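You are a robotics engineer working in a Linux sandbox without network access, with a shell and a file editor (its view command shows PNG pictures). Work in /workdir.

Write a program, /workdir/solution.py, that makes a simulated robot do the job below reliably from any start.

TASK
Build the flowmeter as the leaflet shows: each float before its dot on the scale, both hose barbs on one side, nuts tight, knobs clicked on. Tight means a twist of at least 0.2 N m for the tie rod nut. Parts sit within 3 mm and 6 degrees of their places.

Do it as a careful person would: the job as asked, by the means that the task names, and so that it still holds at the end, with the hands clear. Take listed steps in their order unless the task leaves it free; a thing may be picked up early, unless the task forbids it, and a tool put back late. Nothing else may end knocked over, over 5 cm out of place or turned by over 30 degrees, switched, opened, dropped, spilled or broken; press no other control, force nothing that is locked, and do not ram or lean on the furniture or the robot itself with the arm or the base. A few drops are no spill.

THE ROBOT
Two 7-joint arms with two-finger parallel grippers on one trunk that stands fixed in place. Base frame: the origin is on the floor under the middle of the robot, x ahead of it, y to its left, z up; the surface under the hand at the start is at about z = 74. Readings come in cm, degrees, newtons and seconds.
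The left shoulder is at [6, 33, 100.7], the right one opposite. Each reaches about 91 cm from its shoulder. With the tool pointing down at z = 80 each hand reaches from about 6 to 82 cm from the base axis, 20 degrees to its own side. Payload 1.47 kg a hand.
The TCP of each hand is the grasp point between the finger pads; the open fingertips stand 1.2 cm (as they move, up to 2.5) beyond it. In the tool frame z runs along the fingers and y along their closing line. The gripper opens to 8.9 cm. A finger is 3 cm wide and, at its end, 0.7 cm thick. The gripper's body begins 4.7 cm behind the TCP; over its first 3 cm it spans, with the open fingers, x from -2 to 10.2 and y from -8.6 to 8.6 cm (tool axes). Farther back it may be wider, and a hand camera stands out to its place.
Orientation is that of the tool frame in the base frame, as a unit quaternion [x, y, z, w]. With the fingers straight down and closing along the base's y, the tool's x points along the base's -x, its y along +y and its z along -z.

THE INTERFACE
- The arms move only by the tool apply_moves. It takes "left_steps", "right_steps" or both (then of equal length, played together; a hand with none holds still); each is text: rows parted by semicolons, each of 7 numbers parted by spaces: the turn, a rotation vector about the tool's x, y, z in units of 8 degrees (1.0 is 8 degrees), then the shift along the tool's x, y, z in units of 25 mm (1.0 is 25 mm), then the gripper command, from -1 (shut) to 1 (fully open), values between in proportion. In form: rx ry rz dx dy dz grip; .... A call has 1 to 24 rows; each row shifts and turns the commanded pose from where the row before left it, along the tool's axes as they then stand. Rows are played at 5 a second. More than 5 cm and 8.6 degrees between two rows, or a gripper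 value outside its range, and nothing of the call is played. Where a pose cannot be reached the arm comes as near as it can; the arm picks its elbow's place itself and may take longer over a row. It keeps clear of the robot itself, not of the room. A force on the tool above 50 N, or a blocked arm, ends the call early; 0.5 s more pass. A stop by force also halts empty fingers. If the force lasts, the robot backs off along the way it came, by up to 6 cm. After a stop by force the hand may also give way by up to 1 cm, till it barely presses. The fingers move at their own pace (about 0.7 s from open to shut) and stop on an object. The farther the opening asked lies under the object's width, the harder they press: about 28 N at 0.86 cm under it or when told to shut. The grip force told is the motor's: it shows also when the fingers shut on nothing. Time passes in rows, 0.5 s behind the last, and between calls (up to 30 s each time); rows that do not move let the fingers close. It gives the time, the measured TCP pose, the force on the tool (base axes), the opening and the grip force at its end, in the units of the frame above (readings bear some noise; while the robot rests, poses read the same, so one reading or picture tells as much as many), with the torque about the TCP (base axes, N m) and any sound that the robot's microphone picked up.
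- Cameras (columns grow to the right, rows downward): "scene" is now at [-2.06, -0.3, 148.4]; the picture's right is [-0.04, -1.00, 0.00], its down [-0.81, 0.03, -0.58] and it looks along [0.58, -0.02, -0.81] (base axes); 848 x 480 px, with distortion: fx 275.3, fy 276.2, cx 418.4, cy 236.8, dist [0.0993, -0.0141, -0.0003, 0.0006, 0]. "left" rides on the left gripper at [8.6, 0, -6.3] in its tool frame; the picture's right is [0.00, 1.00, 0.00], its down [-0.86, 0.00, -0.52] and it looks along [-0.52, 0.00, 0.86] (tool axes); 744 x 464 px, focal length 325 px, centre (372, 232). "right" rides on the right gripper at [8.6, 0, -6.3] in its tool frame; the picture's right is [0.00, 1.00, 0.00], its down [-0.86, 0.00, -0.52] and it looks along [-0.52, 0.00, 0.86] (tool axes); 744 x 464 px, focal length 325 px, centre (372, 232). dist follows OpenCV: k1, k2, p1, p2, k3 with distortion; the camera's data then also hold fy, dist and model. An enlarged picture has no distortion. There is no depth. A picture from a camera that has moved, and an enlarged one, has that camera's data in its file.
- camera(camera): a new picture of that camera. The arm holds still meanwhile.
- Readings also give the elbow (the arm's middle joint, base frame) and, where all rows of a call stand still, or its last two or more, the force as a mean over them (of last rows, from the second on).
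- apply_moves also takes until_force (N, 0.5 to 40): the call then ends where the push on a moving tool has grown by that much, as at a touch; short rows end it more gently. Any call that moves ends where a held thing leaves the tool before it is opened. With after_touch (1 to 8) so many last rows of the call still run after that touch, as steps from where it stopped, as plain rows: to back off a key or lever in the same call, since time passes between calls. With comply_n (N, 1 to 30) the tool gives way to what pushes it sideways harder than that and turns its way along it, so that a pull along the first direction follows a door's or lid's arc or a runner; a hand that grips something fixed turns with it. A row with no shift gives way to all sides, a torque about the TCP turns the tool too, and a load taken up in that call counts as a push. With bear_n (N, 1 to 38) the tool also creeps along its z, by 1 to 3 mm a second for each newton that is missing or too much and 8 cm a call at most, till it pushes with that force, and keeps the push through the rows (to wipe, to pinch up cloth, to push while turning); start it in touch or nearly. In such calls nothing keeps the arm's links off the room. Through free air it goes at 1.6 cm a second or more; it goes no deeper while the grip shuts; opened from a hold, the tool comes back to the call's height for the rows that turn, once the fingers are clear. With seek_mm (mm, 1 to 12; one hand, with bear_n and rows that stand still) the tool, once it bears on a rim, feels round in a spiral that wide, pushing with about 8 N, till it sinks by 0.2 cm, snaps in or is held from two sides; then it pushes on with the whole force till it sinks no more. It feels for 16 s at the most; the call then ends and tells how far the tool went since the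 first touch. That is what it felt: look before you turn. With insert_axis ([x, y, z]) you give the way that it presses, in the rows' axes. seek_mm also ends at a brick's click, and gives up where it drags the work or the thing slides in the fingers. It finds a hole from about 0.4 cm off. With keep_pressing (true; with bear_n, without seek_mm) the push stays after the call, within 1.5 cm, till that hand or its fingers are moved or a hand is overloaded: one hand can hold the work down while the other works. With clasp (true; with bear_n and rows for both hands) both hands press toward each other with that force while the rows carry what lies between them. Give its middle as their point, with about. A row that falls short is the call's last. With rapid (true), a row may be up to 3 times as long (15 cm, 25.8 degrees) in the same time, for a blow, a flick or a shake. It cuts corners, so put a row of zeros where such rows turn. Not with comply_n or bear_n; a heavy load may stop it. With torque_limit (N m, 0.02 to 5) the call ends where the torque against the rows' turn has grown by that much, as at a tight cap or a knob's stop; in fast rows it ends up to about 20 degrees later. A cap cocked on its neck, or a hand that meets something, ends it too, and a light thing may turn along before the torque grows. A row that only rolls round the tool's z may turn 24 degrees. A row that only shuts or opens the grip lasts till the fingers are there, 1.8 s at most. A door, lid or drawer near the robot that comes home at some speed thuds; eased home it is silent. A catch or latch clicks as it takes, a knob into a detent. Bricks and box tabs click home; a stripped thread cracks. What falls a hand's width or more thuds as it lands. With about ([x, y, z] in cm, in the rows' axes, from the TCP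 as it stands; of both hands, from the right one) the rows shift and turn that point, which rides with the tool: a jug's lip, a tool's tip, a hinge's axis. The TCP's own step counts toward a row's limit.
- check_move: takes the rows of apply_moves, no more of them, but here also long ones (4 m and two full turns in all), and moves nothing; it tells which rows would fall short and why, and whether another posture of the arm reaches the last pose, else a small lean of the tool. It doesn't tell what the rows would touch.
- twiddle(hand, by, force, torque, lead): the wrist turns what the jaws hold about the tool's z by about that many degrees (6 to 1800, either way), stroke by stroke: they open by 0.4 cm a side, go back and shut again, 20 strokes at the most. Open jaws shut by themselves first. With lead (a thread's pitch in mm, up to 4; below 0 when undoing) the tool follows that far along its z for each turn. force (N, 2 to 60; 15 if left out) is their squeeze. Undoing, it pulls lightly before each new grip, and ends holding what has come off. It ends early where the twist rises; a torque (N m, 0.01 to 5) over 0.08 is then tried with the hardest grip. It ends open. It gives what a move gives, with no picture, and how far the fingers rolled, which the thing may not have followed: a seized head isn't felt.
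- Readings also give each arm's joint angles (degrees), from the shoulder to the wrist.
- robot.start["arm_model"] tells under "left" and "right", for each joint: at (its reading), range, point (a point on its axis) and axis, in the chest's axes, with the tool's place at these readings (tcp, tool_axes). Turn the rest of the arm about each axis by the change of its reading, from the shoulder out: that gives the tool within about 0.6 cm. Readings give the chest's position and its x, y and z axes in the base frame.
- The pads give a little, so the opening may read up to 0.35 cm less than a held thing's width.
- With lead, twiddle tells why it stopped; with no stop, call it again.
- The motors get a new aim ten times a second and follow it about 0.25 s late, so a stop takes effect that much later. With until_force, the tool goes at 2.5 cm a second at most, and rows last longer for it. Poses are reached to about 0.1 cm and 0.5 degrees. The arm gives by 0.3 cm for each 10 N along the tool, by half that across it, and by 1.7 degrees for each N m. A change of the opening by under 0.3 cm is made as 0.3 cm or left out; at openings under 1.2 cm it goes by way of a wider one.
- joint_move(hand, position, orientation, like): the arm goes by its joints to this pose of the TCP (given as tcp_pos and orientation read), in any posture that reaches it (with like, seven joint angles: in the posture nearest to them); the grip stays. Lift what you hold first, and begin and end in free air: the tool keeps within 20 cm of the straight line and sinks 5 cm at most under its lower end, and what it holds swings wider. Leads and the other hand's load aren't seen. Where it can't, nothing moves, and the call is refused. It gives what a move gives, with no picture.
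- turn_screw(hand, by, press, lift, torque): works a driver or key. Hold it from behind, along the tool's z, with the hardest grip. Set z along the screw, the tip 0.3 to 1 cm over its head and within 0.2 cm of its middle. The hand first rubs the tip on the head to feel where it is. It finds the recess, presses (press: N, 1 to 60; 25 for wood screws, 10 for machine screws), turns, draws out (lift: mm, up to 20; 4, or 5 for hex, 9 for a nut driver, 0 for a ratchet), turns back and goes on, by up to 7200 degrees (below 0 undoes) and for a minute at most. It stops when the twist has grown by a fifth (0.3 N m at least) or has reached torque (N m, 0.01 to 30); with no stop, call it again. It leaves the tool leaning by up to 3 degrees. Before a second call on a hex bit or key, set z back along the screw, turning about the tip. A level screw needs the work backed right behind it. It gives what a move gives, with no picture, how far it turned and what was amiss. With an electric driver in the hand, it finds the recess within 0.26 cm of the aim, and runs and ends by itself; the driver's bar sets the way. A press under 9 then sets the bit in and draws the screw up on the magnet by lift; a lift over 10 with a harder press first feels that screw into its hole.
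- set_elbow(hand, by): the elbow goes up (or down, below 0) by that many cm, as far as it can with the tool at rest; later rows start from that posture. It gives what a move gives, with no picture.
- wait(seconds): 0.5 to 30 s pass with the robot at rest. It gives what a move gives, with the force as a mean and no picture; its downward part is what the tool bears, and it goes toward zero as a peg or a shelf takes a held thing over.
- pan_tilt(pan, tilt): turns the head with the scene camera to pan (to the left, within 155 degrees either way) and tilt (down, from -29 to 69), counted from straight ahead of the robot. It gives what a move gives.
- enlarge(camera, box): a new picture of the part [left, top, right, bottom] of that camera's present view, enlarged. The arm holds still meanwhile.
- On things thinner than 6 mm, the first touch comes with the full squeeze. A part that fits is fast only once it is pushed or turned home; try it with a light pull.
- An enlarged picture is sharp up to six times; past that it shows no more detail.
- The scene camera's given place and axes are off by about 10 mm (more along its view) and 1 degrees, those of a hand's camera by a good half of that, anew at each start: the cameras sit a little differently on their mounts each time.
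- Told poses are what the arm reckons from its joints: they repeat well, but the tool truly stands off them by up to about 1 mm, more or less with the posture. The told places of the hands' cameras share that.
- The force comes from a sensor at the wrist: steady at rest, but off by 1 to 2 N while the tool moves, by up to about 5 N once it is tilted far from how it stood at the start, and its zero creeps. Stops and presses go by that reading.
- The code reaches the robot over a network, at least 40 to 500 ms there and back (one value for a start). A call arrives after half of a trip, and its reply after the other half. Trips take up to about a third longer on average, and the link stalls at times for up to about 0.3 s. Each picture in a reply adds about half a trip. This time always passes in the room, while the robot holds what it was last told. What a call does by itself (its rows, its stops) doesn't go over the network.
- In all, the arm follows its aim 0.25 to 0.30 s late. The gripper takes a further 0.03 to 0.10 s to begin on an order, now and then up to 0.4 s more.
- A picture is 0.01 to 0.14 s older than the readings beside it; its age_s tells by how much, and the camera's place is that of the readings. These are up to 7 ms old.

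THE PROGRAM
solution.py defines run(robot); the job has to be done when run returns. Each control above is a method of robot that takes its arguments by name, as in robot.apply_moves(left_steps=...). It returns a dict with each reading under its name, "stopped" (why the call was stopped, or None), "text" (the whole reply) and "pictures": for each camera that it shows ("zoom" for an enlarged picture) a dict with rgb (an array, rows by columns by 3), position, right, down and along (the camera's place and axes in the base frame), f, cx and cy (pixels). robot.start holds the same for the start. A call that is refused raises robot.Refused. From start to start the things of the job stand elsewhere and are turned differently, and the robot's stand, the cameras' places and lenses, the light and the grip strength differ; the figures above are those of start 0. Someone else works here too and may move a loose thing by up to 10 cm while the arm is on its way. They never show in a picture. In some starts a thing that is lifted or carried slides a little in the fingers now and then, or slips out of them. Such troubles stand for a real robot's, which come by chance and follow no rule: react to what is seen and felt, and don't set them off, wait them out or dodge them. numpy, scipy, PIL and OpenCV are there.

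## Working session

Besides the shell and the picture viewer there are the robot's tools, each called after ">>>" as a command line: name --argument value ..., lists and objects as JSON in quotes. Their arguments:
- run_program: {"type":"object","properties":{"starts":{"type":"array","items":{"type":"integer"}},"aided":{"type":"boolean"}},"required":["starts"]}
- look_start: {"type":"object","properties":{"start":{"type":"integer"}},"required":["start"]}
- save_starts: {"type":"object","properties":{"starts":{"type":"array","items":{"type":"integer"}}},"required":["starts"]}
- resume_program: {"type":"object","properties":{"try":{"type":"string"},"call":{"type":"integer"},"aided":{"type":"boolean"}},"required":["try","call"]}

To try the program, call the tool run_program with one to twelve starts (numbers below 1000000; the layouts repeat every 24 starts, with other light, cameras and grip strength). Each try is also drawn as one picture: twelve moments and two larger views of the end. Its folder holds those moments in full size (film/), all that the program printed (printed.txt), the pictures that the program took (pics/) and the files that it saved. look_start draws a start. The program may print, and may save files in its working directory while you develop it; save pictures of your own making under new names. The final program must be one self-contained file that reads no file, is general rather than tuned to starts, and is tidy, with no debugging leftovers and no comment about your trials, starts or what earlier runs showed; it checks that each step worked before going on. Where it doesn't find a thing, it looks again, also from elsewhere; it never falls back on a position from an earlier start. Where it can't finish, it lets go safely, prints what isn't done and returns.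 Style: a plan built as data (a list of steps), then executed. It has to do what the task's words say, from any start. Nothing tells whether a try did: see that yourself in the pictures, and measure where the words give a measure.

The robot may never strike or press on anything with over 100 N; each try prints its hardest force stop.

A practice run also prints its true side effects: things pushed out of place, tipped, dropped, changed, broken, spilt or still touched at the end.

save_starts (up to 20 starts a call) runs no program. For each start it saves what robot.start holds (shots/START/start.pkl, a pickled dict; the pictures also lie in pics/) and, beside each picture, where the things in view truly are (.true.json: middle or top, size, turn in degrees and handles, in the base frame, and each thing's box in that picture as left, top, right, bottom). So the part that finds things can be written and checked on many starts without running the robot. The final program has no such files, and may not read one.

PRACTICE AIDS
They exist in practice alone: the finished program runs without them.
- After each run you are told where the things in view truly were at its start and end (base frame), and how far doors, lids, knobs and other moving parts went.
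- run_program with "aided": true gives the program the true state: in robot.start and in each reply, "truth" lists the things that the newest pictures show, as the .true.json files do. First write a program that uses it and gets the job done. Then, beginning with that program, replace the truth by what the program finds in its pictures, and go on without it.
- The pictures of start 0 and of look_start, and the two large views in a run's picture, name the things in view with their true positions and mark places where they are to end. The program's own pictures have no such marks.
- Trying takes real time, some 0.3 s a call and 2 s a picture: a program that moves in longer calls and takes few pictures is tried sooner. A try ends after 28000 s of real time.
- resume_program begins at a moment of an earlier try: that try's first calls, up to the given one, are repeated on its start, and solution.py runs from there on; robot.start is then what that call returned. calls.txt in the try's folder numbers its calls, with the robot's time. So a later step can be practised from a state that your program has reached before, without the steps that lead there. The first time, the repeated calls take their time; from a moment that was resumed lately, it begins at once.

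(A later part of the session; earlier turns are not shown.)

```bash
cd /workdir && cat src/04* src/05*
```

```text
# ---------------------------------------------------------------- finding things

CELL = 0.75
GROUND_SHAPE = (220, 320)
GROUND = grid(CELL * np.arange(GROUND_SHAPE[0]) - 35, CELL * np.arange(GROUND_SHAPE[1]) - 120, [TABLE])
CUBE = grid(*[spaced(-2.5, 2.5, 0.2)] * 3)
FLAT_DOUBT = np.array([1.0, 1.0, 0, 0, 0, 3.0])


def placed(things):
    return [(thing.kind.shape, thing.pose) for thing in things]


class Relief:
    """A map of the height of the highest of some points within a margin."""
    STEP = CELL / 3

    def __init__(self, cloud, margin):
        self.heights = np.full(3 * np.array(GROUND_SHAPE), TABLE, np.float32)
        np.maximum.at(self.heights, self.cells(cloud), cloud[:, 2])
        self.heights = cv2.dilate(self.heights, disc(2 * margin / self.STEP))

    def cells(self, points):
        return tuple(np.clip((points[..., k] - GROUND[0, k]) / self.STEP + 0.5, 0, size - 1).astype(int)
                     for k, size in enumerate(self.heights.shape))

    def at(self, points):
        return self.heights[self.cells(points)]

    def lift(self, poses, points):
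        """How far each pose must rise to bring all of the points that ride with it above the map."""
        points = carry(poses, points)
        return (self.at(points) - points[..., 2]).max(1)


def likely_poses(views, kind, cells, count):
    """Poses on the given cells of the ground at which the colours best suit a large thing."""
    headings = np.arange(0, 360 / len(kind.headings), 6)
    scores = np.ones((len(headings), len(cells)))
    for points, colours in kind.patches:
        heights, layer = np.unique(points[:, 2], return_inverse=True)
        seen = np.array([[view.lookup(view.colours, GROUND + height * Z) for height in heights] for view in views])
        shares = ((((seen & colours) > 0).sum(0) + 0.12) / ((seen > 0).sum(0) + 0.3)).astype(np.float32)
        for score, heading in zip(scores, headings):
            steps = np.round(carry(turn(Z, heading), points) / CELL).astype(int)
            offsets = layer * len(GROUND) + steps[:, 0] * GROUND_SHAPE[1] + steps[:, 1]
            score *= np.take(shares, cells + offsets[:, None], mode="clip").mean(0)
    poses = []
    for _ in range(count):
        way, cell = np.unravel_index(np.argmax(scores), scores.shape)
        poses.append(flat(*GROUND[cells[cell]], headings[way]))
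        near = np.linalg.norm(GROUND[cells] - GROUND[cells[cell]], axis=1) < 2.5
        scores[np.ix_(np.abs(wrap(headings - headings[way])) < 20, near)] = 0
    return poses


def showing(views, kind, pose):
    """In how many of the views, in shares, a thing shows the colour that tells which way round it stands."""
    points, colours = kind.tell
    return sum(((view.lookup(view.picture.colours, carry(pose, points)) & colours) > 0).mean() for view in views)


def without_glare(colours):
    """The colours, with the white patches that shine on brass counted as gold."""
    count, labels = cv2.connectedComponents((colours == WHITE).astype(np.uint8))
    grown = cv2.dilate(labels.astype(np.float32), np.ones((9, 9))).astype(int)
    ring = (grown > 0) & (labels == 0)
    golden = np.bincount(grown[ring], colours[ring] == GOLD, count) / (np.bincount(grown[ring], minlength=count) + 1)
    return np.where(golden[labels] > 0.3, GOLD, colours).astype(np.uint8)


def blobs(view):
    """The small round parts that stand out from the table, each as (thing standing upright, pixels of its hull)."""
    found, colours = [], without_glare(view.colours)
    grain = int(max(1, 0.12 * view.scale(view.at_height(view.size / 2, TABLE))))
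    for colour in (GREEN, BLUE, RED, GOLD, NEUTRAL):
        mask = cv2.morphologyEx(((colours & colour) > 0).astype(np.uint8), cv2.MORPH_OPEN, disc(2), iterations=grain)
        for contour in cv2.findContours(mask, cv2.RETR_EXTERNAL, cv2.CHAIN_APPROX_SIMPLE)[0]:
            hull = cv2.convexHull(contour)
            moments = cv2.moments(hull)
            if moments["m00"] < 10:
                continue
            pixel = np.array([moments["m10"], moments["m01"]]) / moments["m00"]
            inner = colours[cv2.fillConvexPoly(np.zeros_like(mask), hull, 1) > 0]
            hue = colour if colour != NEUTRAL else WHITE if (inner == WHITE).mean() > 0.15 else DARK
            things = [Thing(kind, frame(view.at_height(pixel, TABLE + kind.shape.middle[2]) - kind.shape.middle))
                      for kind in SMALL if kind.colour == hue]
            area = moments["m00"] + cv2.arcLength(hull, True) / 2
            misfits = [np.log(area / cv2.contourArea(cv2.convexHull(view.project(
                carry(thing.pose, thing.kind.shape.hulls[0])).astype(np.float32)))) for thing in things]
            best = int(np.argmin(np.abs(misfits)))
            thing, scale = things[best], view.scale(things[best].middle)
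            if not -0.9 < misfits[best] < 0.9 or scale < 3.5:
                continue
            rim = np.vstack([segment(a, b, 2)[0] for a, b in zip(hull[:, 0], np.roll(hull[:, 0], 1, 0))])
            ring = view.at_height(rim + unit(rim - pixel) * (2 + 0.6 * scale), TABLE)
            if (view.lookup(view.colours, ring) == TAN).mean() > 0.55:
                found.append((thing, hull))
                blank = pixel + (hull[:, 0] - pixel) * 1.2 + unit(hull[:, 0] - pixel) * 2
                cv2.fillConvexPoly(colours, np.round(blank).astype(np.int32), 0)
    return found


def resting(kind, stance, x, y, heading=0.0):
    """The pose of a round part that stands (0), lies (90) or stands on its head (180) with its middle over x, y."""
    height = kind.shape.high[0] if stance == 90 else kind.shape.middle[2]
    return flat(x, y, TABLE + height, heading) @ turn(Y, stance) @ frame(-kind.shape.middle)


def stance_of(pose):
    return 90 * round(angle_between(pose[:3, 2], Z) / 90)


def examine(view, thing, hull):
    """Which part a blob in a close view is, and how it rests. Gives the kind and the fit, or two Nones."""
    blob = cv2.fillConvexPoly(np.zeros(view.size[::-1], np.uint8), hull, 1) > 0
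    pixel, results = view.project(thing.middle), []

    def overlap(kind, pose):
        covered = view.silhouette([(kind.shape, pose)])
        return (covered & blob).sum() / (covered | blob).sum()

    for kind in (kind for kind in SMALL if kind.colour == thing.kind.colour):
        for stance, odds in ((0, 0.03), (180, 0.0), (90, -0.03)):
            spot = view.at_height(pixel, carry(resting(kind, stance, 0, 0), kind.shape.middle)[2])[:2]
            guesses = [resting(kind, stance, *spot, heading) for heading in range(0, 360 if stance == 90 else 1, 20)]
            guess = max(guesses, key=lambda pose: overlap(kind, pose))
            if overlap(kind, guess) < 0.35:
                continue
            pivot = frame(carry(guess, kind.shape.middle))
            for flip in (0, 180) if stance == 90 else (0,):
                start = pivot @ turn(Z, flip) @ inverse(pivot) @ guess
                found = fit([view], kind.shape, start, (0.6, 0.6, 0, 0, 0, 16 * (stance == 90)),
                            (0, 0, 0.08, 0, 0, 0), pivot, tries=2)
                results.append((found.support + 0.4 * overlap(kind, found.pose) + odds, kind, found))
    return max(results, key=lambda result: result[0], default=(0, None, None))[1:]


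def tinted(view, colour, scale, decoys):
    """The pixels of that colour that no decoy covers. Dark ones are those that are darker than their surroundings."""
    picture = view.picture
    mask = without_glare(picture.classify(1.4 if colour == BLUE else 1.0)) == colour
    if colour == DARK:
        hollow = cv2.morphologyEx(picture.tint[..., 2].copy(), cv2.MORPH_BLACKHAT, np.ones((int(3.2 * scale),) * 2))
        mask = (picture.colours & NEUTRAL > 0) & (hollow > 0.4)
    mask = (mask & ~view.silhouette(view.screens + decoys, round(0.25 * scale))).astype(np.uint8)
    return cv2.morphologyEx(mask, cv2.MORPH_OPEN, disc(1.3 * scale)) if colour == DARK else mask


def crossing(views, colour, decoys, points):
    """The one of the points at which all the views show that colour, or None."""
    sure = np.ones(len(points))
    for view in views:
        scale = np.median(view.scale(points))
        sure *= view.lookup(cv2.GaussianBlur(tinted(view, colour, scale, decoys).astype(np.float32), (0, 0),
                                             0.7 * scale), points)
    log("crossing", sure.max() ** (1 / len(views)), points[np.argmax(sure)])  # DEV
    return points[np.argmax(sure)] if sure.max() > 0.04 ** len(views) else None


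def tumbles(step):
    """Turns that point the z axis every way, about that many degrees apart."""
    return np.array([turn(Z, heading) @ turn(Y, tilt) for tilt in spaced(0, 180, step)
                     for heading in spaced(0, 360, step / (np.sin(np.radians(tilt)) + 1e-3))[1:]])


def fit_fallen(views, kind, point):
    """The pose of a round part that has its beacon near the point and may lie any way."""
    shape, (colour, height) = kind.shape, kind.beacon
    step = 23 if kind.colour else 5
    poses = frame(point) @ tumbles(step) @ shift(z=-height)
    if kind.tell:
        poses = poses[carry(poses, shape.middle[None])[:, 0, 2] > TABLE]
        poses = poses[np.argsort([-showing(views, kind, pose) for pose in poses])[:80]]
    motions = nudges(grid(*[spaced(-0.6, 0.6, 0.3)] * 3, [0], [0], [0]))
    scores = np.array([sum(edge_scores(view, shape, pose, motions, round(0.15 * view.scale(point))) for view in views)
                       for pose in poses])
    guesses = [poses[index] @ motions[np.argmax(scores[index])] for index in np.argsort(-scores.max(1))[:7]]

    def refine(guess):
        return fit(views, shape, guess, (0.25, 0.25, 0.25, 0.6 * step, 0.6 * step, 0), tries=1)

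    fits = sorted(map(refine, guesses), key=lambda found: -found.support)
    fits += [refine(found.pose @ shift(z=shape.high[2]) @ turn(X, 180)) for found in fits[:2]]
    log("fallen", kind.name, *[(round(f.support, 2), round(angle_between(f.pose[:3, 2], Z))) for f in fits])  # DEV
    best = max(fits, key=lambda found: found.support * min(1, found.tested / 100))
    axis, tilt = best.pose[:3, 2], angle_between(best.pose[:3, 2], Z)
    tilt = 180 * round(tilt / 180) if abs(tilt - 90) > 90 - 0.3 * step else tilt
    return replace(best, pose=flat(*carry(best.pose, shape.middle), heading_of(axis)) @ turn(Y, tilt) @ frame(-shape.middle))


class Bench:
    """What is known of the table and of the things on it."""

    def __init__(self):
        self.things = []
        self.bare = np.zeros(len(GROUND), bool)
        self.rim = np.array([[0, 0, 1e3]])
        self.dots = {}  # for each column, the float that the scale's dot asks for

    def one(self, kind):
        return next((thing for thing in self.things if thing.kind is kind), None)

    def loose(self, kind):
        return [thing for thing in self.things if thing.kind is kind and not thing.seat
                and not any(other.lost for other in (thing, thing.on) if other)]

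    def occupant(self, seat):
        return next((thing for thing in self.things if thing.seat and thing.seat.place == seat.place), None)

    def riders(self, thing):
        return [other for other in self.things if other.on is thing]

    def near(self, point):
        return [thing for thing in self.things if np.linalg.norm(thing.middle - point) < 30]

    def whole(self, thing):
        """The shape of a thing together with all that stands on it."""
        return thing.kind.shape.joined([(rider.kind.shape, inverse(thing.pose) @ rider.pose)
                                        for rider in self.riders(thing)])

    def move(self, thing, pose):
        for rider in self.riders(thing):
            rider.pose = pose @ inverse(thing.pose) @ rider.pose
        thing.pose, thing.lost = pose, False

    def inland(self, points):
        """How far inside the table's rim each point lies."""
        return -(points[..., :2] @ self.rim[:, :2].T + self.rim[:, 2]).max(-1)

    def cloud(self, without=()):
        return np.vstack([np.zeros((0, 3))] + [carry(thing.pose, thing.kind.shape.cloud)
                                               for thing in self.things if thing not in without])

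    def update(self, views):
        """Takes in wide views of the table as it is now."""
        for view in views:
            self.bare |= (view.lookup(view.colours, GROUND) == TAN) & (view.scale(GROUND) > 3.5)
        solid = cv2.morphologyEx(self.bare.reshape(GROUND_SHAPE).astype(np.uint8), cv2.MORPH_OPEN, np.ones((4, 4)))
        _, labels, stats, _ = cv2.connectedComponentsWithStats(solid)
        if len(stats) < 2:
            return
        self.rim = ConvexHull(GROUND[labels.ravel() == 1 + np.argmax(stats[1:, cv2.CC_STAT_AREA]), :2]).equations
        for kind in LARGE:
            self.locate(kind, views)
        for view in views:
            self.note_small(view)
        if self.loose(SCALE) and not self.dots:
            self.read_scale(self.one(SCALE), views)

    def read_scale(self, scale, views):
        seen = np.array([view.lookup(view.picture.colours, carry(scale.pose, DOTS + offset))
                         for view in views for offset in grid((-0.3, 0, 0.3), [0], (-0.3, 0, 0.3))])
        votes = np.array([(seen == kind.colour).sum(0) for kind in FLOATS])
        if votes.max(0).min() >= 4 and len(set(votes.argmax(0))) == len(FLOATS):
            self.dots = {x: FLOATS[index] for x, index in zip(COLUMNS, votes.argmax(0))}

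    def locate(self, kind, views):
        """Confirms a large thing where it was, or else searches for it."""
        known = self.one(kind)
        if known and known.seat:
            return
        others = [thing for thing in self.things if not thing.kind.colour and not thing.lost
                  and known not in (thing, thing.on or thing)]
        views = [view.behind(placed(others)) for view in views]
        shape = self.whole(known) if known else kind.shape.joined([(held.shape, pose) for held, pose in kind.holds])
        if known and not known.lost:
            found = fit(views, shape, known.pose, FLAT_DOUBT / 2, tries=1)
            if found.support > 0.5 and found.tested > 150:
                self.move(known, found.pose)
            if found.support > 0.4 or found.tested < 150:
                return
            known.lost = True
        fits = []
        for guess in likely_poses(views, kind, np.flatnonzero(self.inland(GROUND) > -3), 3):
            rough = fit(views, shape, guess, 1.5 * FLAT_DOUBT, tries=2)
            fits += [fit(views, shape, rough.pose @ turn(Z, heading), FLAT_DOUBT / 2, tries=1)
                     for heading in kind.headings[1:] if not kind.tell] + [rough]
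            if max(found.support for found in fits) > 0.7:
                break
        found = max(fits, key=lambda found: found.support * min(1, found.tested / 150))
        lead = showing(views, kind, found.pose) - showing(views, kind, found.pose @ turn(Z, 180)) if kind.tell else 1
        log("locate", kind.name, *fits, round(lead, 2))  # DEV
        if found.support < 0.5 or found.tested < 150 or abs(lead) < 0.45:
            return
        pose = found.pose @ turn(Z, 180 * (lead < 0))
        if known:
            self.move(known, pose)
        else:
            thing = Thing(kind, pose)
            self.things += [thing] + [Thing(held, pose @ place, thing) for held, place in kind.holds]

    def decoys(self, kind):
        """What is known and might be taken for a fallen part of that kind, as (shape, pose) pairs."""
        pairs = []
        for thing in self.things:
            solids = thing.kind.shape.solids
            if thing.kind in (BASE, RACK, STAND, BLOCK):
                solids = [solid for solid in solids if not isinstance(solid, Box)]
            if solids and (thing.kind is kind or thing.seat or not thing.kind.colour):
                pairs.append((Shape(solids), thing.pose))
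        return pairs

    def suspects(self, view, kind):
        """The points at which a wide view shows patches that may be fallen parts of that kind."""
        scale = view.scale(view.at_height(view.size / 2, TABLE))
        mask = cv2.morphologyEx(tinted(view, kind.beacon[0], scale, self.decoys(kind)), cv2.MORPH_CLOSE, disc(scale / 2))
        _, _, stats, pixels = cv2.connectedComponentsWithStats(mask)
        relief, found = Relief(self.cloud(), 0.5), []
        for area, pixel in zip(stats[1:, cv2.CC_STAT_AREA], pixels[1:]):
            ray = np.array([view.at_height(pixel, height) for height in spaced(TABLE + 19, TABLE, 0.25)])
            point = ray[np.argmax(ray[:, 2] < relief.at(ray) + 1)]
            area /= view.scale(point) ** 2
            if (0.6 if kind.colour else 0.12) < area < 14 and self.inland(point) > 0:
                found.append(point)
        return found

    def add_fallen(self, kind, pose):
        """Notes a fallen part in place of whatever it has been taken for."""
        part = Thing(kind, pose, fallen=True)
        self.things = [thing for thing in self.things if thing.seat or not thing.kind.colour
                       or kind.shape.distance(carry(inverse(pose), thing.middle)) > 0.4]
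        cloud = carry(pose, kind.shape.cloud)
        part.on = next((thing for thing in self.things if thing.kind in LARGE[1:] and not thing.on
                        and thing.kind.shape.distance(carry(inverse(thing.pose), cloud)).min() < 1), None)
        self.things.append(part)
        return part

    def note_small(self, view):
        """Forgets the small parts whose places the view shows bare, and notes those that it shows. Gives its blobs."""
        view = view.behind(placed(thing for thing in self.things if not thing.kind.colour and not thing.lost))
        found = [(thing, hull) for thing, hull in blobs(view) if self.inland(thing.middle) > 0.5]
        for thing in [thing for thing in self.things if thing.kind.colour and not thing.on]:
            core = thing.middle + grid((-0.3, 0, 0.3), (-0.3, 0, 0.3), [0])
            if (view.lookup(view.colours, core) == TAN).all() and view.scale(thing.middle) > 3.5:
                self.things.remove(thing)
        noted = []
        for thing, hull in found:
            same = [other for other in self.things if other.kind.colour and not other.on
                    and np.linalg.norm(other.middle - thing.middle) < 1.6]
            if not (same and same[0].kind.colour == thing.kind.colour
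                    and np.linalg.norm(same[0].middle - thing.middle) < 0.6):
                self.things = [other for other in self.things if other not in same] + [thing]
                same = [thing]
            noted.append((same[0], hull))
        return noted


# ---------------------------------------------------------------- the arm's joints

JOINT_MARGIN = 8.0
FULL_STRETCH = 63.5  # from the shoulder to the wrist
WRIST = 24.7         # from the wrist to the TCP


class Chain:
    """The joints of one arm. Postures are arrays of seven angles; all methods take many at once."""

    def __init__(self, model, chest):
        self.at, self.range = np.array(model["at"]), np.array(model["range"])
        self.points = carry(chest, model["point"])
        self.axes = unit(np.array(model["axis"]) @ chest[:3, :3].T)
        self.tool = chest @ frame(model["tcp"], Rotation.from_matrix(np.transpose(model["tool_axes"])).as_matrix())
        self.shoulder = self.points[0]
        self.cross = np.array([np.cross(np.eye(3), axis) for axis in self.axes])

    def forward(self, postures):
        """The tool's poses, and each joint's point and axis."""
        count = len(postures)
        rotation, offset = np.tile(np.eye(3), (count, 1, 1)), np.zeros((count, 3))
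        points, axes = np.empty((count, 7, 3)), np.empty((count, 7, 3))
        angles = np.radians(postures - self.at)[..., None, None]
        sin, cos = np.sin(angles), np.cos(angles)
        for k, cross in enumerate(self.cross):
            points[:, k], axes[:, k] = rotation @ self.points[k] + offset, rotation @ self.axes[k]
            rotation = rotation @ (np.eye(3) + sin[:, k] * cross + (1 - cos[:, k]) * cross @ cross)
            offset = points[:, k] - rotation @ self.points[k]
        poses = np.tile(np.eye(4), (count, 1, 1))
        poses[:, :3, :3], poses[:, :3, 3] = rotation, offset
        return poses @ self.tool, points, axes

    def solve(self, poses, seeds=None):
        """Postures with the elbow up for these poses, and the strain of each: infinite if it is out of reach."""
        poses = np.asarray(poses).reshape(-1, 4, 4)
        if seeds is None:
            away = poses[:, :3, 3] - 20 * poses[:, :3, 2] - self.shoulder
            postures = np.tile([0.0, 10.0, 0.0, 100.0, 0.0, 80.0, 0.0], (len(poses), 1))
            postures[:, 0] = np.degrees(np.arctan2(away[:, 1], away[:, 0])) * np.sign(self.axes[0, 2])
            tool, _, axes = self.forward(postures)
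            wanted = poses[:, :3, 0]
            postures[:, 6] = np.degrees(np.arctan2((np.cross(tool[:, :3, 0], wanted) * axes[:, 6]).sum(1),
                                                   (tool[:, :3, 0] * wanted).sum(1)))
        else:
            postures = np.array(np.broadcast_to(seeds, (len(poses), 7)), float)
        low, high = self.range[:, 0] + JOINT_MARGIN, self.range[:, 1] - JOINT_MARGIN
        for count in range(30):
            tool, points, axes = self.forward(postures)
            error = np.hstack([poses[:, :3, 3] - tool[:, :3, 3], 20 * np.radians(rotation_vector(
                poses[:, :3, :3] @ tool[:, :3, :3].transpose(0, 2, 1)))])
            size = np.linalg.norm(error, axis=1)
            if size.max() < 0.02 and count > 5:
                break
            slopes = np.concatenate([np.cross(axes, tool[:, None, :3, 3] - points), 20 * axes], axis=2)
            back = slopes @ np.linalg.inv(slopes.transpose(0, 2, 1) @ slopes + 2 * np.eye(6))
            pull = -np.radians(postures) * (0, 0, 0.6, 0, 0.15, 0, 0) * (count < 18 and seeds is None)
            wish = error * np.minimum(1, 15 / (size + 1e-9))[:, None] - np.einsum("nji,nj->ni", slopes, pull)
            postures += np.degrees(np.clip(np.einsum("nji,ni->nj", back, wish) + pull, -0.5, 0.5))
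            postures[:, 6] = wrap(postures[:, 6])
            postures[:, :6] = np.clip(postures[:, :6], low[:6], high[:6])
        stretch = np.linalg.norm(points[:, 4] - self.shoulder, axis=1)
        spare = np.minimum(postures - low, high - postures)
        strain = 2 * (np.maximum(stretch - 55, 0) / 8) ** 2 + (np.maximum(1 - spare[:, 3:] / 45, 0) ** 2).sum(1)
        reached = (size < 0.1) & (stretch < FULL_STRETCH) & (spare[:, 6] > 15)
        return postures, np.where(reached, strain + (postures[:, 4] / 90) ** 2, np.inf)
```

```bash
cd /workdir && sed -n 1,260p src/06*
```

```text
# ---------------------------------------------------------------- planning

SPINS = np.array([turn(Z, angle) for angle in range(0, 360, 15)])
LOOK_HEIGHT, ROD_LOOK_HEIGHT = 4.5, 7.0
SIDESTEPS = np.vstack([[0, 0]] + [circle(radius, 0, 100)[0][:, :2] for radius in (3, 6, 10, 15)])
DRAGS = circle(2.8, 0, 100)[0]
PAD_EDGE = np.vstack([grid(spaced(-1.57, 1.57, 0.3), [0], [0]), grid((-1.57, 1.57), [0], spaced(-3, 0, 0.3))])


@dataclass
class Goal:
    """A part is to be let go in one of these poses. It comes from above. The other fields are as for a Seat."""
    poses: np.ndarray
    level: float = TABLE
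    rim: float = np.inf
    lean: float = 65.0
    firm: bool = True
    push: float = 3.0
    entry: float = 0.4  # how far it goes down after it meets what takes it
    slack: float = 1.0  # how much higher it may come to rest
    seat: Seat = None

    @property
    def hover(self):
        return self.entry + 2.2


@dataclass
class Transfer:
    """One hand takes a thing at the pose pick, carries it in the pose hold, and lets it go at the pose place."""
    cost: float
    arm: "Arm"
    thing: Thing
    hold: np.ndarray
    pick: np.ndarray
    place: np.ndarray
    goal: Goal


@dataclass
class Course:
    """A tow of the base: the rod's x, the bearing and the length. Things in the way must first leave the ground."""
    rod: float
    bearing: float
    length: float
    arm: "Arm"
    grip: np.ndarray
    in_the_way: list
    ground: np.ndarray


def spun(kind, pose):
    """The poses that are the same to a part and leave the fingers' closing line level."""
    poses = pose @ SPINS if kind.round else pose[None]
    return poses[np.abs(poses[:, 2, 1]) < max(0.2, np.abs(poses[:, 2, 1]).min() + 0.01)]


def seat_goal(seat, base):
    entry = seat.mouth - seat.place[2] - seat.drop
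    return Goal(spun(seat.kind, base @ shift(*seat.place) @ shift(z=seat.drop)), base[2, 3] + seat.level, seat.rim,
                seat.lean, seat.firm, seat.push, entry, np.clip(0.45 * entry, 0.3, 0.45), seat)


def lean_of(poses):
    return np.degrees(np.arccos(np.clip(-poses[..., 2, 2], -1, 1)))


def alike(poses, pose, angle):
    """Which of the poses are near that pose and turned from it by less than the angle."""
    return ((np.linalg.norm(poses[:, :3, 3] - pose[:3, 3], axis=1) < 9)
            & (np.linalg.norm(rotation_vector(inverse(pose) @ poses), axis=1) < angle))


class Space:
    """The room that things, the table and the robot's shoulders leave to an arm."""

    def __init__(self, bench, arms, without=()):
        self.bench, self.things = bench, bench.cloud(without)
        column = cylinder(10, 62, 108).surface(2.5)
        self.cloud = np.vstack([self.things] + [column + arm.chain.shoulder * (1, 1, 0) for arm in arms])

    def gap(self, shape, pose, above=-np.inf, within=3.0):
        """How near a shape comes to anything that is higher than above."""
        points = self.cloud[(np.linalg.norm(self.cloud - carry(pose, shape.middle), axis=1) < shape.radius + within)
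                            & (self.cloud[:, 2] > above)]
        points = (points - pose[:3, 3]) @ pose[:3, :3]
        points = points[np.all((points > shape.low - within) & (points < shape.high + within), axis=1)]
        to_table = carry(pose, shape.corners)[:, 2].min() - TABLE if above < TABLE - 1 else within
        return min(shape.distance(points).min(initial=within), to_table)

    def arm_gap(self, chain, posture):
        """How near the forearm and the wrist come to things or to the table."""
        joints = chain.forward(posture[None])[1][0]
        centres = joints[4] + spaced(0, 1, 0.34)[:, None] * (joints[3] - joints[4])
        to_things = np.linalg.norm(self.things[::5, None] - centres, axis=2).min(initial=20)
        return min(to_things, centres[:, 2].min() - TABLE) - 6.5

    def at_work(self, pose, opening):
        """The hand's least gap where it comes straight down to work. The fingers may come close to what is below."""
        tips = carry(pose, fingers(opening).corners)[:, 2].min()
        return min(self.gap(fingers(opening), pose, above=tips - 0.05), self.gap(BODY, pose) - 0.6)

    def under_way(self, pose, opening, load):
        """The least gap of the hand and of what it holds."""
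        shapes = [(fingers(opening), pose), (BODY, pose)] + ([(load.kind.shape, pose @ load.pose)] if load else [])
        return min(self.gap(shape, at) for shape, at in shapes)

    def floors(self, thing, point):
        """The heights of a thing's own foot, and of the top of what is low beside a point of it."""
        beside = (np.linalg.norm((self.things - point)[:, :2], axis=1) < 3) & (self.things[:, 2] < point[2] + 0.8)
        foot = carry(thing.pose, thing.kind.shape.cloud)[:, 2].min()
        return np.unique(np.round([max(TABLE, foot), self.things[beside, 2].max(initial=TABLE)], 1))

    def sight(self, eye, focus):
        """A cost for things near a line of sight, and for a line that is nearly level."""
        ray, offsets = unit(eye - focus), self.things - focus
        along = offsets @ ray
        amid = (along > 2.2) & (along < np.linalg.norm(eye - focus))
        miss = np.linalg.norm(offsets[amid] - along[amid, None] * ray, axis=1).min(initial=2.0)
        return (2 - miss) ** 2 + (max(0, angle_between(ray, Z) - 65) / 12) ** 2


@dataclass
class Site:
    """Where a hand is to work: its opening, from how much higher it looks first, at what, and an easy lean."""
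    opening: float
    raised: float
    focus: np.ndarray
    easy_lean: float
    least_gap: float = 0.05

    @classmethod
    def of_thing(cls, thing):
        return cls(thing.kind.release, LOOK_HEIGHT, carry(thing.pose, np.mean(thing.kind.zone) * Z), 35)

    @classmethod
    def of_goal(cls, goal, kind):
        return cls(kind.release, goal.hover, goal.poses[0, :3, 3] + goal.entry * Z, 22)

    def rate(self, arm, poses, shunned):
        """Postures for these poses of the hand, and their costs. Poses near shunned ones cost more."""
        postures, costs = np.zeros((len(poses), 7)), np.full(len(poses), np.inf)
        near = np.linalg.norm(carry(poses, [-WRIST * Z])[:, 0] - arm.chain.shoulder, axis=1) < FULL_STRETCH + 8
        if near.any():
            postures[near], low = arm.chain.solve(poses[near])
            costs[near] = (low + arm.chain.solve(shift(z=self.raised) @ poses[near], postures[near])[1]) / 2
        costs += (lean_of(poses) / self.easy_lean) ** 2 + 0.15 * (lean_of(poses) > 3) + 25 * np.abs(poses[:, 2, 1])
        costs += 0.002 * np.abs(postures[:, 6] - arm.posture[6]) + 0.6 * ~alike(poses, arm.aim, 5)
        return postures, costs + 2.0 * sum(alike(poses, pose, 35) for pose in shunned)

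    def cheapest(self, space, arm, poses, postures, costs, bound):
        """The best of these poses once the hand's room and view are counted, as (cost, pose)."""
        best = (bound, None)
        for index in np.argsort(costs):
            if costs[index] >= best[0]:
                break
            gap, eye = space.at_work(poses[index], self.opening), (poses[index] @ MOUNT)[:3, 3] + self.raised * Z
            if gap < self.least_gap:
                continue
            cost = costs[index] + 2.5 * max(0, 1.2 - gap) ** 2 + space.sight(eye, self.focus)
            if cost < best[0] and space.arm_gap(arm.chain, postures[index]) > 1.5:
                best = (cost, poses[index])
        return best


def best_hold(kind, pitch, limits):
    """The hold with that pitch that gets the most of a part between the pads, and that length.

    Each limit (the part's pose, level, rim) keeps the pads above that level within rim of the part's axis.
    """
    pitched = turn(Y, 180 + pitch)
    tips = grid(spaced(-1.6, 1.6, 0.08), [0], spaced(kind.zone[0] - 0.8, kind.zone[1] + 0.6, 0.05))
    edges = tips[:, None] + carry(pitched, PAD_EDGE)
    free = np.ones(len(tips), bool)
    for pose, level, rim in limits:
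        free &= ((edges @ pose[2, :3] + pose[2, 3] > level + 0.17) | (np.abs(edges[..., 0]) > rim)).all(1)
    axis = (grid([0], [0], spaced(*kind.zone, 0.05)) - tips[:, None]) @ pitched[:3, :3]
    covered = (np.abs(axis[..., 0]) < 1.35) & (axis[..., 2] < -0.1) & (axis[..., 2] > -3.6)
    lengths = 0.05 * covered.sum(1) * free
    middles = (axis * covered[..., None]).sum(1) / np.maximum(covered.sum(1), 1)[:, None]
    best = np.argmax(np.minimum(lengths, 1) + 0.3 * lengths - 0.2 * np.abs(middles[:, 0]) + 0.05 * middles[:, 2])
    return inverse(frame(tips[best]) @ pitched @ shift(z=-fingertip(kind.width))), lengths[best]


def grips(thing, goal, floor=TABLE):
    """The ways to hold a thing for a goal, each as (cost, hold, the hand's poses at the start, those at the goal)."""
    kind, starts = thing.kind, spun(thing.kind, thing.pose)
    if kind in PLATES:
        starts = np.array([thing.pose @ turn(X, roll) for roll in (0, -4.5, 4.5)])
    for flip, pitch in grid((0,) if kind.round else (0, 180), np.arange(-180, 180, 7.5)):
        facing = turn(Z, flip) @ turn(Y, 180 + pitch)
        begin, end = starts[lean_of(starts @ facing) < 65], goal.poses[lean_of(goal.poses @ facing) < goal.lean]
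        if not len(begin) or not len(end):
            continue
        hold, length = best_hold(kind, pitch, [(begin[0] @ turn(Z, flip), floor, np.inf),
                                               (end[0] @ turn(Z, flip), goal.level, goal.rim)])
        for offset in kind.offsets if length > 0.28 else ():
            held = hold @ turn(Z, flip) @ shift(-offset)
            if BODY.distance(carry(held, kind.shape.cloud)).min() > 0.5:
                cost = 2 * max(0, 1 - length) + 0.1 * abs(offset)
                yield cost, held, begin @ inverse(held), end @ inverse(held)


def plan_route(space, arm, goal, opening):
    """Legs, each a list of poses, that take the hand from where it is to the goal: up, across and down."""
    def gap(pose):
        return space.under_way(pose, opening, arm.load)

    def climb(pose, posture, height):
        """A pose at that height that is reached in a straight line, and its posture."""
        rise, need = max(0.0, height - pose[2, 3]), np.clip(gap(pose) - 0.35, 0.05, 1.2)
        vias = np.array([shift(*offset, rise) @ pose for offset in SIDESTEPS])
        postures, strain = arm.chain.solve(vias, posture)
        for index in np.argsort(strain + np.linalg.norm(SIDESTEPS, axis=1) / 2)[:min(12, np.isfinite(strain).sum())]:
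            shares = spaced(0, 1, 1.5 / (apart(pose, vias[index])[0] + 1e-3))[1:]
            if gap(vias[index]) > 2 and all(gap(between(pose, vias[index], share)) > need for share in shares):
                return vias[index], postures[index]
        return None

    end, strain = arm.chain.solve(goal)
    if np.isinf(strain[0]):
        raise Setback("a pose is out of reach")
    lowest = max(goal[2, 3], arm.aim[2, 3]) if arm.load else TABLE + ROD_TOP + 5
    for height in lowest + np.array([0, 2, 4, 6, 8, 11, 14, 17, 21, 26]):
        up, down = climb(arm.aim, arm.posture, height), climb(goal, end[0], height)
        if not up or not down:
            continue
        postures = up[1] + spaced(0, 1, 3 / (np.abs(down[1] - up[1]).max() + 1))[1:, None] * (down[1] - up[1])
        across = list(arm.chain.forward(postures)[0])[:-1]
        if all(gap(pose) > 2 for pose in across) and all(space.arm_gap(arm.chain, q) > 2 for q in postures[::3]):
            return [[up[0]], across + [down[0]], [goal]]
    raise Setback("there is no free way for the hand")


def cheapest_way(spots, tolls, start, end):
    """A smooth line over some of the spots from start to end, along which the tolls add up to the least."""
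    tree = cKDTree(spots)
    links = tree.sparse_distance_matrix(tree, 4.6 * CELL, output_type="coo_matrix")
    links.data *= tolls[links.row] + tolls[links.col]
    first, last = tree.query([start, end])[1]
    way, onward = [first], dijkstra(links, indices=last, return_predecessors=True)[1]
    while onward[way[-1]] >= 0:
        way.append(onward[way[-1]])
    corners = np.vstack([start, spots[way[1:-1]], end])
    marks = np.append(0, np.cumsum(np.linalg.norm(np.diff(corners, axis=0), axis=1)))
    line = np.column_stack([np.interp(np.linspace(0, marks[-1], 100), marks, values) for values in corners.T])
    padded = np.pad(line, ((99, 99), (0, 0)), "reflect", reflect_type="odd")
    return gaussian_filter1d(padded, 150 / marks[-1], axis=0)[99:-99]


def low_route(space, arm, goal):
    """Legs that carry a load low and over bare table, where it takes least harm if it slips. None if there are none."""
    chain, start, end = arm.chain, arm.aim[:3, 3] * (1, 1, 0), goal[:3, 3] * (1, 1, 0)
    final, strain = chain.solve(goal)
    if np.isinf(strain[0]) or np.linalg.norm(end - start) < 4:
        return None
    postures = np.linspace(arm.posture, final[0], 200)
    swing = chain.forward(postures)[0]
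```

```bash
cd /workdir && sed -n 261,510p src/06*
```

```text
    load = carry(arm.load.pose, arm.load.kind.shape.cloud)
    points = np.vstack([load, fingers(arm.load.kind.width).cloud, BODY.cloud])

    def distances(spots):
        return np.linalg.norm(spots - start, axis=1), np.linalg.norm(spots - end, axis=1)

    def hand_over(spots):
        """For each spot: the hand's pose over it, at height zero, and a posture that is near that."""
        gone, left = distances(spots)
        stage = np.round(199 * np.clip((gone / (gone + left) - 0.12) / 0.68, 0, 1)).astype(int)
        poses = swing[stage]
        veer = heading_of(spots - chain.shoulder) - heading_of(poses[:, :3, 3] - chain.shoulder)
        veer = wrap(veer) * np.minimum(np.minimum(stage, 199 - stage) / 50, 1)
        poses[:, :3, 3] = 0
        return flats(spots, veer) @ poses, postures[stage]

    spots = GROUND.reshape(*GROUND_SHAPE, 3)[::2, ::2].reshape(-1, 3) * (1, 1, 0)
    spots = spots[sum(distances(spots)) < np.linalg.norm(end - start) + 45]
    poses, wide = hand_over(spots)[0], Relief(space.cloud, 2.5)
    poses[:, 2, 3] = wide.lift(poses, points[np.unique(np.round(points / 2.5), axis=0, return_index=True)[1]])
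    wrists = carry(poses, [-WRIST * Z])[:, 0] - chain.shoulder
    tolls = (1 + 0.4 * (poses[:, 2, 3] - poses[:, 2, 3].min()) + 6 * (wide.at(spots) > TABLE + 0.5)
             + (np.maximum(14 - space.bench.inland(spots), 0) / 4) ** 2
             + (np.maximum(np.linalg.norm(wrists, axis=1) - FULL_STRETCH + 7, 0) / 1.5) ** 2
             + (np.maximum(28 - np.linalg.norm(wrists[:, :2], axis=1), 0) / 2) ** 2)
    line = cheapest_way(spots, tolls, start, end)
    poses, seeds = hand_over(line)
    heights = Relief(space.cloud, 1.25).lift(poses, points) + 1.5
    heights[[0, -1]] = np.maximum(heights[[0, -1]], (arm.aim[2, 3], goal[2, 3]))
    ramps = 2 * np.linalg.norm(line[1] - line[0]) * np.abs(np.arange(len(line))[:, None] - np.arange(len(line)))
    poses[:, 2, 3] = (heights - ramps).max(1)
    postures, strain = chain.solve(poses, seeds)
    if np.isinf(strain).any() or np.abs(np.diff(postures, axis=0)).max() > 20 or any(
            space.arm_gap(chain, posture) < 1.5 for posture in postures[::6]):
        return None
    return [[poses[0]], list(poses[1:]), [goal]]


def tow(rod, bearing, length):
    """How the base moves when the rod at x = rod is drawn along a straight way: the rest follows like a trailer."""
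    lag = np.degrees(2 * np.arctan(np.tan(np.radians(bearing / 2)) * np.exp(-length / 16.5)))
    return flat(rod, 0, 0, bearing) @ shift(length * np.sign(rod)) @ turn(Z, -lag) @ shift(-rod)


TOW_LENGTHS = np.arange(2, 21, 2)
TOWS = grid(RODS, range(-105, 106, 15), TOW_LENGTHS)
TOW_MOTIONS = np.array([tow(*row) for row in TOWS])
FOOTPRINT = Box((-11, 11), (-5, 5), (-1, 1))


class Planner:
    """Chooses hands, holds and poses. It avoids hand poses near the shunned ones, which have led to setbacks."""

    def __init__(self, bench, arms):
        self.bench, self.arms, self.shunned = bench, arms, []

    def space(self, *without):
        return Space(self.bench, self.arms, without)

    def nearest_arm(self, point):
        return min(self.arms, key=lambda arm: np.linalg.norm(arm.chain.shoulder - point))

    def transfer(self, thing, goal, bound=25.0):
        """The best way for one hand to bring a thing to a goal, or None."""
        space, start, end = self.space(thing), Site.of_thing(thing), Site.of_goal(goal, thing.kind)
        floors = space.floors(thing, start.focus) if thing.fallen else [TABLE]
        ways, best, options = [way for floor in floors for way in grips(thing, goal, floor)], None, []
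        if not ways:
            return None
        for arm in self.arms:
            rated = []
            for site, column in ((start, 2), (end, 3)):
                poses = np.concatenate([way[column] for way in ways])
                cuts = np.cumsum([len(way[column]) for way in ways])[:-1]
                rated.append(zip(*(np.split(values, cuts) for values in (poses, *site.rate(arm, poses, self.shunned)))))
            options += [(way[0] + 0.4 * arm.parked, arm, way[1], *ends) for way, *ends in zip(ways, *rated)]
        options.sort(key=lambda option: option[0] + option[3][2].min() + option[4][2].min())
        for cost, arm, hold, picks, places in options:
            if cost + picks[2].min() + places[2].min() >= bound:
                break
            placing, place = end.cheapest(space, arm, *places, bound - cost - picks[2].min())
            if place is not None:
                picking, pick = start.cheapest(space, arm, *picks, bound - cost - placing)
                if pick is not None:
                    bound = cost + placing + picking
                    best = Transfer(bound, arm, thing, hold, pick, place, goal)
        return best

    def placing(self, arm, goal):
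        """The best pose in which a hand lets go of its load at a goal, or None."""
        poses, site = goal.poses @ inverse(arm.load.pose), replace(Site.of_goal(goal, arm.load.kind), least_gap=-0.25)
        poses = poses[lean_of(poses) < goal.lean + 10]
        if len(poses):
            return site.cheapest(self.space(), arm, poses, *site.rate(arm, poses, self.shunned), np.inf)[1]
        return None

    def lookout(self, arm, point, suits=None):
        """A pose of the hand for a close look at a point. suits tells which directions from it to the eye will do."""
        poses = np.concatenate([frame(point + height * Z) @ SPINS @ turn(Y, 180 + pitch) @ shift(z=-2.5)
                                for pitch, height in grid((-30, -15, 0, 15, 30), (2.5, 6))])
        if suits:
            poses = poses[suits(unit((poses @ MOUNT)[:, :3, 3] - point))]
        site = Site(arm.opening, 0.0, point, 35, 0.8)
        _, pose = site.cheapest(self.space(), arm, poses, *site.rate(arm, poses, self.shunned + [arm.aim]), np.inf)
        if pose is None:
            raise Setback("there is no room for a close look")
        return pose

    def dragging(self, thing):
        """How shut fingertips on a thing may drag it away from what hems it in: the arm, its pose and the way."""
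        space, cloud = self.space(thing), carry(thing.pose, thing.kind.shape.cloud)
        beside = cKDTree(space.things[space.things[:, 2] > cloud[:, 2].min() + 0.2])
        way = max(DRAGS, key=lambda way: min(8, self.bench.inland(thing.middle + way)) / 4
                  + sum(np.minimum(beside.query(cloud + share * way)[0], 3).mean() for share in (0.3, 1)))
        amid = np.linalg.norm((cloud - thing.middle)[:, :2], axis=1) < thing.kind.shape.high[0] + 0.1
        top = np.append(thing.middle[:2], cloud[amid, 2].max())
        poses = np.concatenate([frame(top + ahead * unit(way)) @ SPINS @ turn(Y, 180 + pitch) @ shift(z=-fingertip(0))
                                for ahead, pitch in grid((0, 0.4, 0.9), (0, 15, -15, 30, -30))])
        site, options = Site(0.0, LOOK_HEIGHT, top, 15), []
        for arm in self.arms:
            postures, costs = site.rate(arm, poses, self.shunned)
            costs += site.rate(arm, frame(way) @ poses, ())[1] + 2 * np.abs(poses[:, :3, 1] @ unit(way))
            options.append((*site.cheapest(space, arm, poses, postures, costs, 30.0), arm))
        _, pose, arm = min(options, key=lambda option: option[0])
        if pose is None:
            raise Setback(f"there is no way to get at the {thing.kind.name}")
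        return arm, pose, way

    # -- halts on the table

    def halts(self, thing, stance, arms, keep_out=np.zeros((0, 3)), drop=0.0):
        """Goals on bare parts of the table where a thing may be put down, the handiest for these arms first."""
        bench, shape = self.bench, thing.kind.shape
        spots = GROUND[bench.bare & (bench.inland(GROUND) > 3)][::5]
        headings = range(0, 360 if stance == 90 or not thing.kind.round else 1, 30)
        poses = np.array([resting(thing.kind, stance, 0, 0, heading) for heading in headings])
        length = (shape.high - shape.middle) * (Z if thing.kind.round else X)
        spine = carry(poses, shape.middle + np.outer(spaced(-1, 1, 3 / length.sum()), length)) + spots[:, None, None]
        taken = cKDTree(np.vstack([bench.cloud([thing])[::3], keep_out])[:, :2])
        room = np.minimum(taken.query(spine[..., :2])[0] - shape.high[1], bench.inland(spine) - 2).min(-1)
        costs = 0.3 * np.maximum(0, 8 - room.max(1)) ** 1.5 + 0.02 * np.linalg.norm(spots - thing.middle, axis=1)
        for arm in arms:
            costs += ((np.linalg.norm((spots - arm.chain.shoulder)[:, :2], axis=1) - 50) / 12) ** 2
        costs[room.max(1) < 2] = np.inf
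        for _ in range(8):
            if np.isfinite(costs).any():
                best = np.argmin(costs)
                costs[np.linalg.norm(spots - spots[best], axis=1) < 6] = np.inf
                roomy = shift(*spots[best, :2], drop) @ poses[room[best] >= np.clip(room[best].max() - 1, 2, 4)]
                yield Goal(np.concatenate([spun(thing.kind, pose) for pose in roomy]), firm=not drop)

    def detour(self, thing, goal):
        """A transfer on the table after which a part can be brought to its goal, or None."""
        now, was = stance_of(thing.pose), thing.pose
        arms = [self.nearest_arm(point) for point in (thing.middle, goal.poses[0, :3, 3])]
        if thing.kind in PLATES:
            return None
        for stance in {0: [0], 90: [90, 0], 180: [90, 180]}[now]:
            drop = 0.7 * (stance != now and thing.kind in SMALL)
            for halt in self.halts(thing, stance, arms, drop=drop):
                options, groups = [], min(6, len(halt.poses)) if stance == 90 or not thing.kind.round else 1
                for poses in np.array_split(halt.poses, groups):
                    if first := self.transfer(thing, replace(halt, poses=poses)):
                        thing.pose = shift(z=-drop) @ first.place @ first.hold
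                        second = self.transfer(thing, goal)
                        thing.pose = was
                        if second or now == 180:
                            options.append((first.cost + (second.cost if second else 25), first))
                if options:
                    return min(options, key=lambda option: option[0])[1]
        return None

    def clearing(self, thing, toward, keep_out):
        """A transfer that takes a thing off the ground that is to be kept free, or None."""
        arms = [self.nearest_arm(point) for point in (thing.middle, toward)]
        transfers = (self.transfer(thing, halt) for halt in self.halts(thing, stance_of(thing.pose), arms, keep_out))
        return next(filter(None, transfers), None)

    # -- drawing the base within reach

    def remoteness(self, poses):
        """For poses of the base: a cost for its rods, columns and slots being far from the arms that serve them."""
        def beyond(points, reach, source=None):
            away = [np.linalg.norm((carry(poses, points) - arm.chain.shoulder)[..., :2], axis=-1)
                    for arm in ([self.nearest_arm(source.middle)] if source else self.arms)]
            return (np.maximum(np.min(away, axis=0) - reach, 0) ** 2).sum(-1)

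        return (beyond(grid(RODS, [0], [0]), 61.5) + beyond(grid(COLUMNS, [0], [0]), 72, self.bench.one(RACK))
                + beyond(grid([0], (-SLOT, SLOT), [0]), 64, self.bench.one(STAND)))

    def tow_series(self, base):
        """Series of one or two rows of TOWS that are worth their effort, the best first, with the things they sweep."""
        others = [thing for thing in self.bench.things if thing is not base and not thing.on]
        outlines = [1.5 * np.unique(np.round(carry(thing.pose, thing.kind.shape.cloud) * (1, 1, 0) / 1.5), axis=0)
                    for thing in others]
        points, firsts = np.vstack(outlines) + TABLE * Z, np.cumsum([0] + [len(outline) for outline in outlines[:-1]])
        tolls = np.array([5 if thing.kind.colour else 12 if thing.kind is BLOCK else 1e4 for thing in others])

        def gaps(poses):
            return np.minimum.reduceat(FOOTPRINT.distance(carry(inverse(poses), points)), firsts, axis=-1)

        def onward(pose, swept):
            """For each tow from a pose: where the base ends, the things swept by then, and the cost of both."""
            poses = pose @ TOW_MOTIONS
            over_the_rim = self.bench.inland(carry(poses, FOOTPRINT.surface(30))).min(1) < 1.5
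            hits = np.column_stack([gaps(poses) < margins, over_the_rim]).reshape(-1, len(TOW_LENGTHS), len(others) + 1)
            hits = np.logical_or.accumulate(hits, axis=1).reshape(len(poses), -1)
            swept = swept | hits[:, :-1]
            return poses, swept, self.remoteness(poses) + swept @ tolls + 1e4 * hits[:, -1]

        margins = np.minimum([10 if thing.kind is LEAFLET else 2.5 for thing in others], gaps(base.pose) - 0.5)
        series, efforts, worth = [], 3 + 0.1 * TOWS[:, 2], self.remoteness(base.pose) - 3
        for first, (pose, swept, cost) in enumerate(zip(*onward(base.pose, False))):
            if swept @ tolls + efforts[first] < worth and cost < 1e4:
                _, both, costs = onward(pose, swept)
                second = np.argmin(costs + efforts)
                series += [(cost + efforts[first], [first], swept),
                           (costs[second] + efforts[first] + efforts[second], [first, second], both[second])]
        return [(TOWS[rows], [thing for thing, hit in zip(others, swept) if hit])
                for cost, rows, swept in sorted(series, key=lambda entry: entry[0]) if cost < worth]

    def course(self, base):
        """The next tow that brings the base nearer, or None if there is no need or no way."""
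        space = self.space()
        for tows, swept in self.tow_series(base)[:20]:
            rod = Thing(ROD, base.pose @ shift(tows[0, 0]))
            way = carry(base.pose @ tow(*tows[0]), tows[0, 0] * X) - rod.pose[:3, 3]
            poses = np.concatenate([begin for _, _, begin, _ in grips(rod, Goal(spun(ROD, rod.pose), lean=50))])
            site, options = replace(Site.of_thing(rod), raised=ROD_LOOK_HEIGHT), []
            for arm in self.arms:
                postures, costs = site.rate(arm, poses, self.shunned)
                costs += site.rate(arm, shift(*way) @ poses, ())[1]
                options.append((*site.cheapest(space, arm, poses, postures, costs, 30.0), arm))
            _, grip, arm = min(options, key=lambda option: option[0])
            if grip is not None:
                passed = [base.pose]
                for x, bearing, length in tows:
                    passed += [passed[-1] @ tow(x, bearing, part) for part in spaced(0, length, 2)]
                ground = carry(np.array(passed), FOOTPRINT.surface(2.0) * (1.1, 1.2, 0)).reshape(-1, 3)
                return Course(*tows[0], arm, grip, swept, ground)
        return None
```

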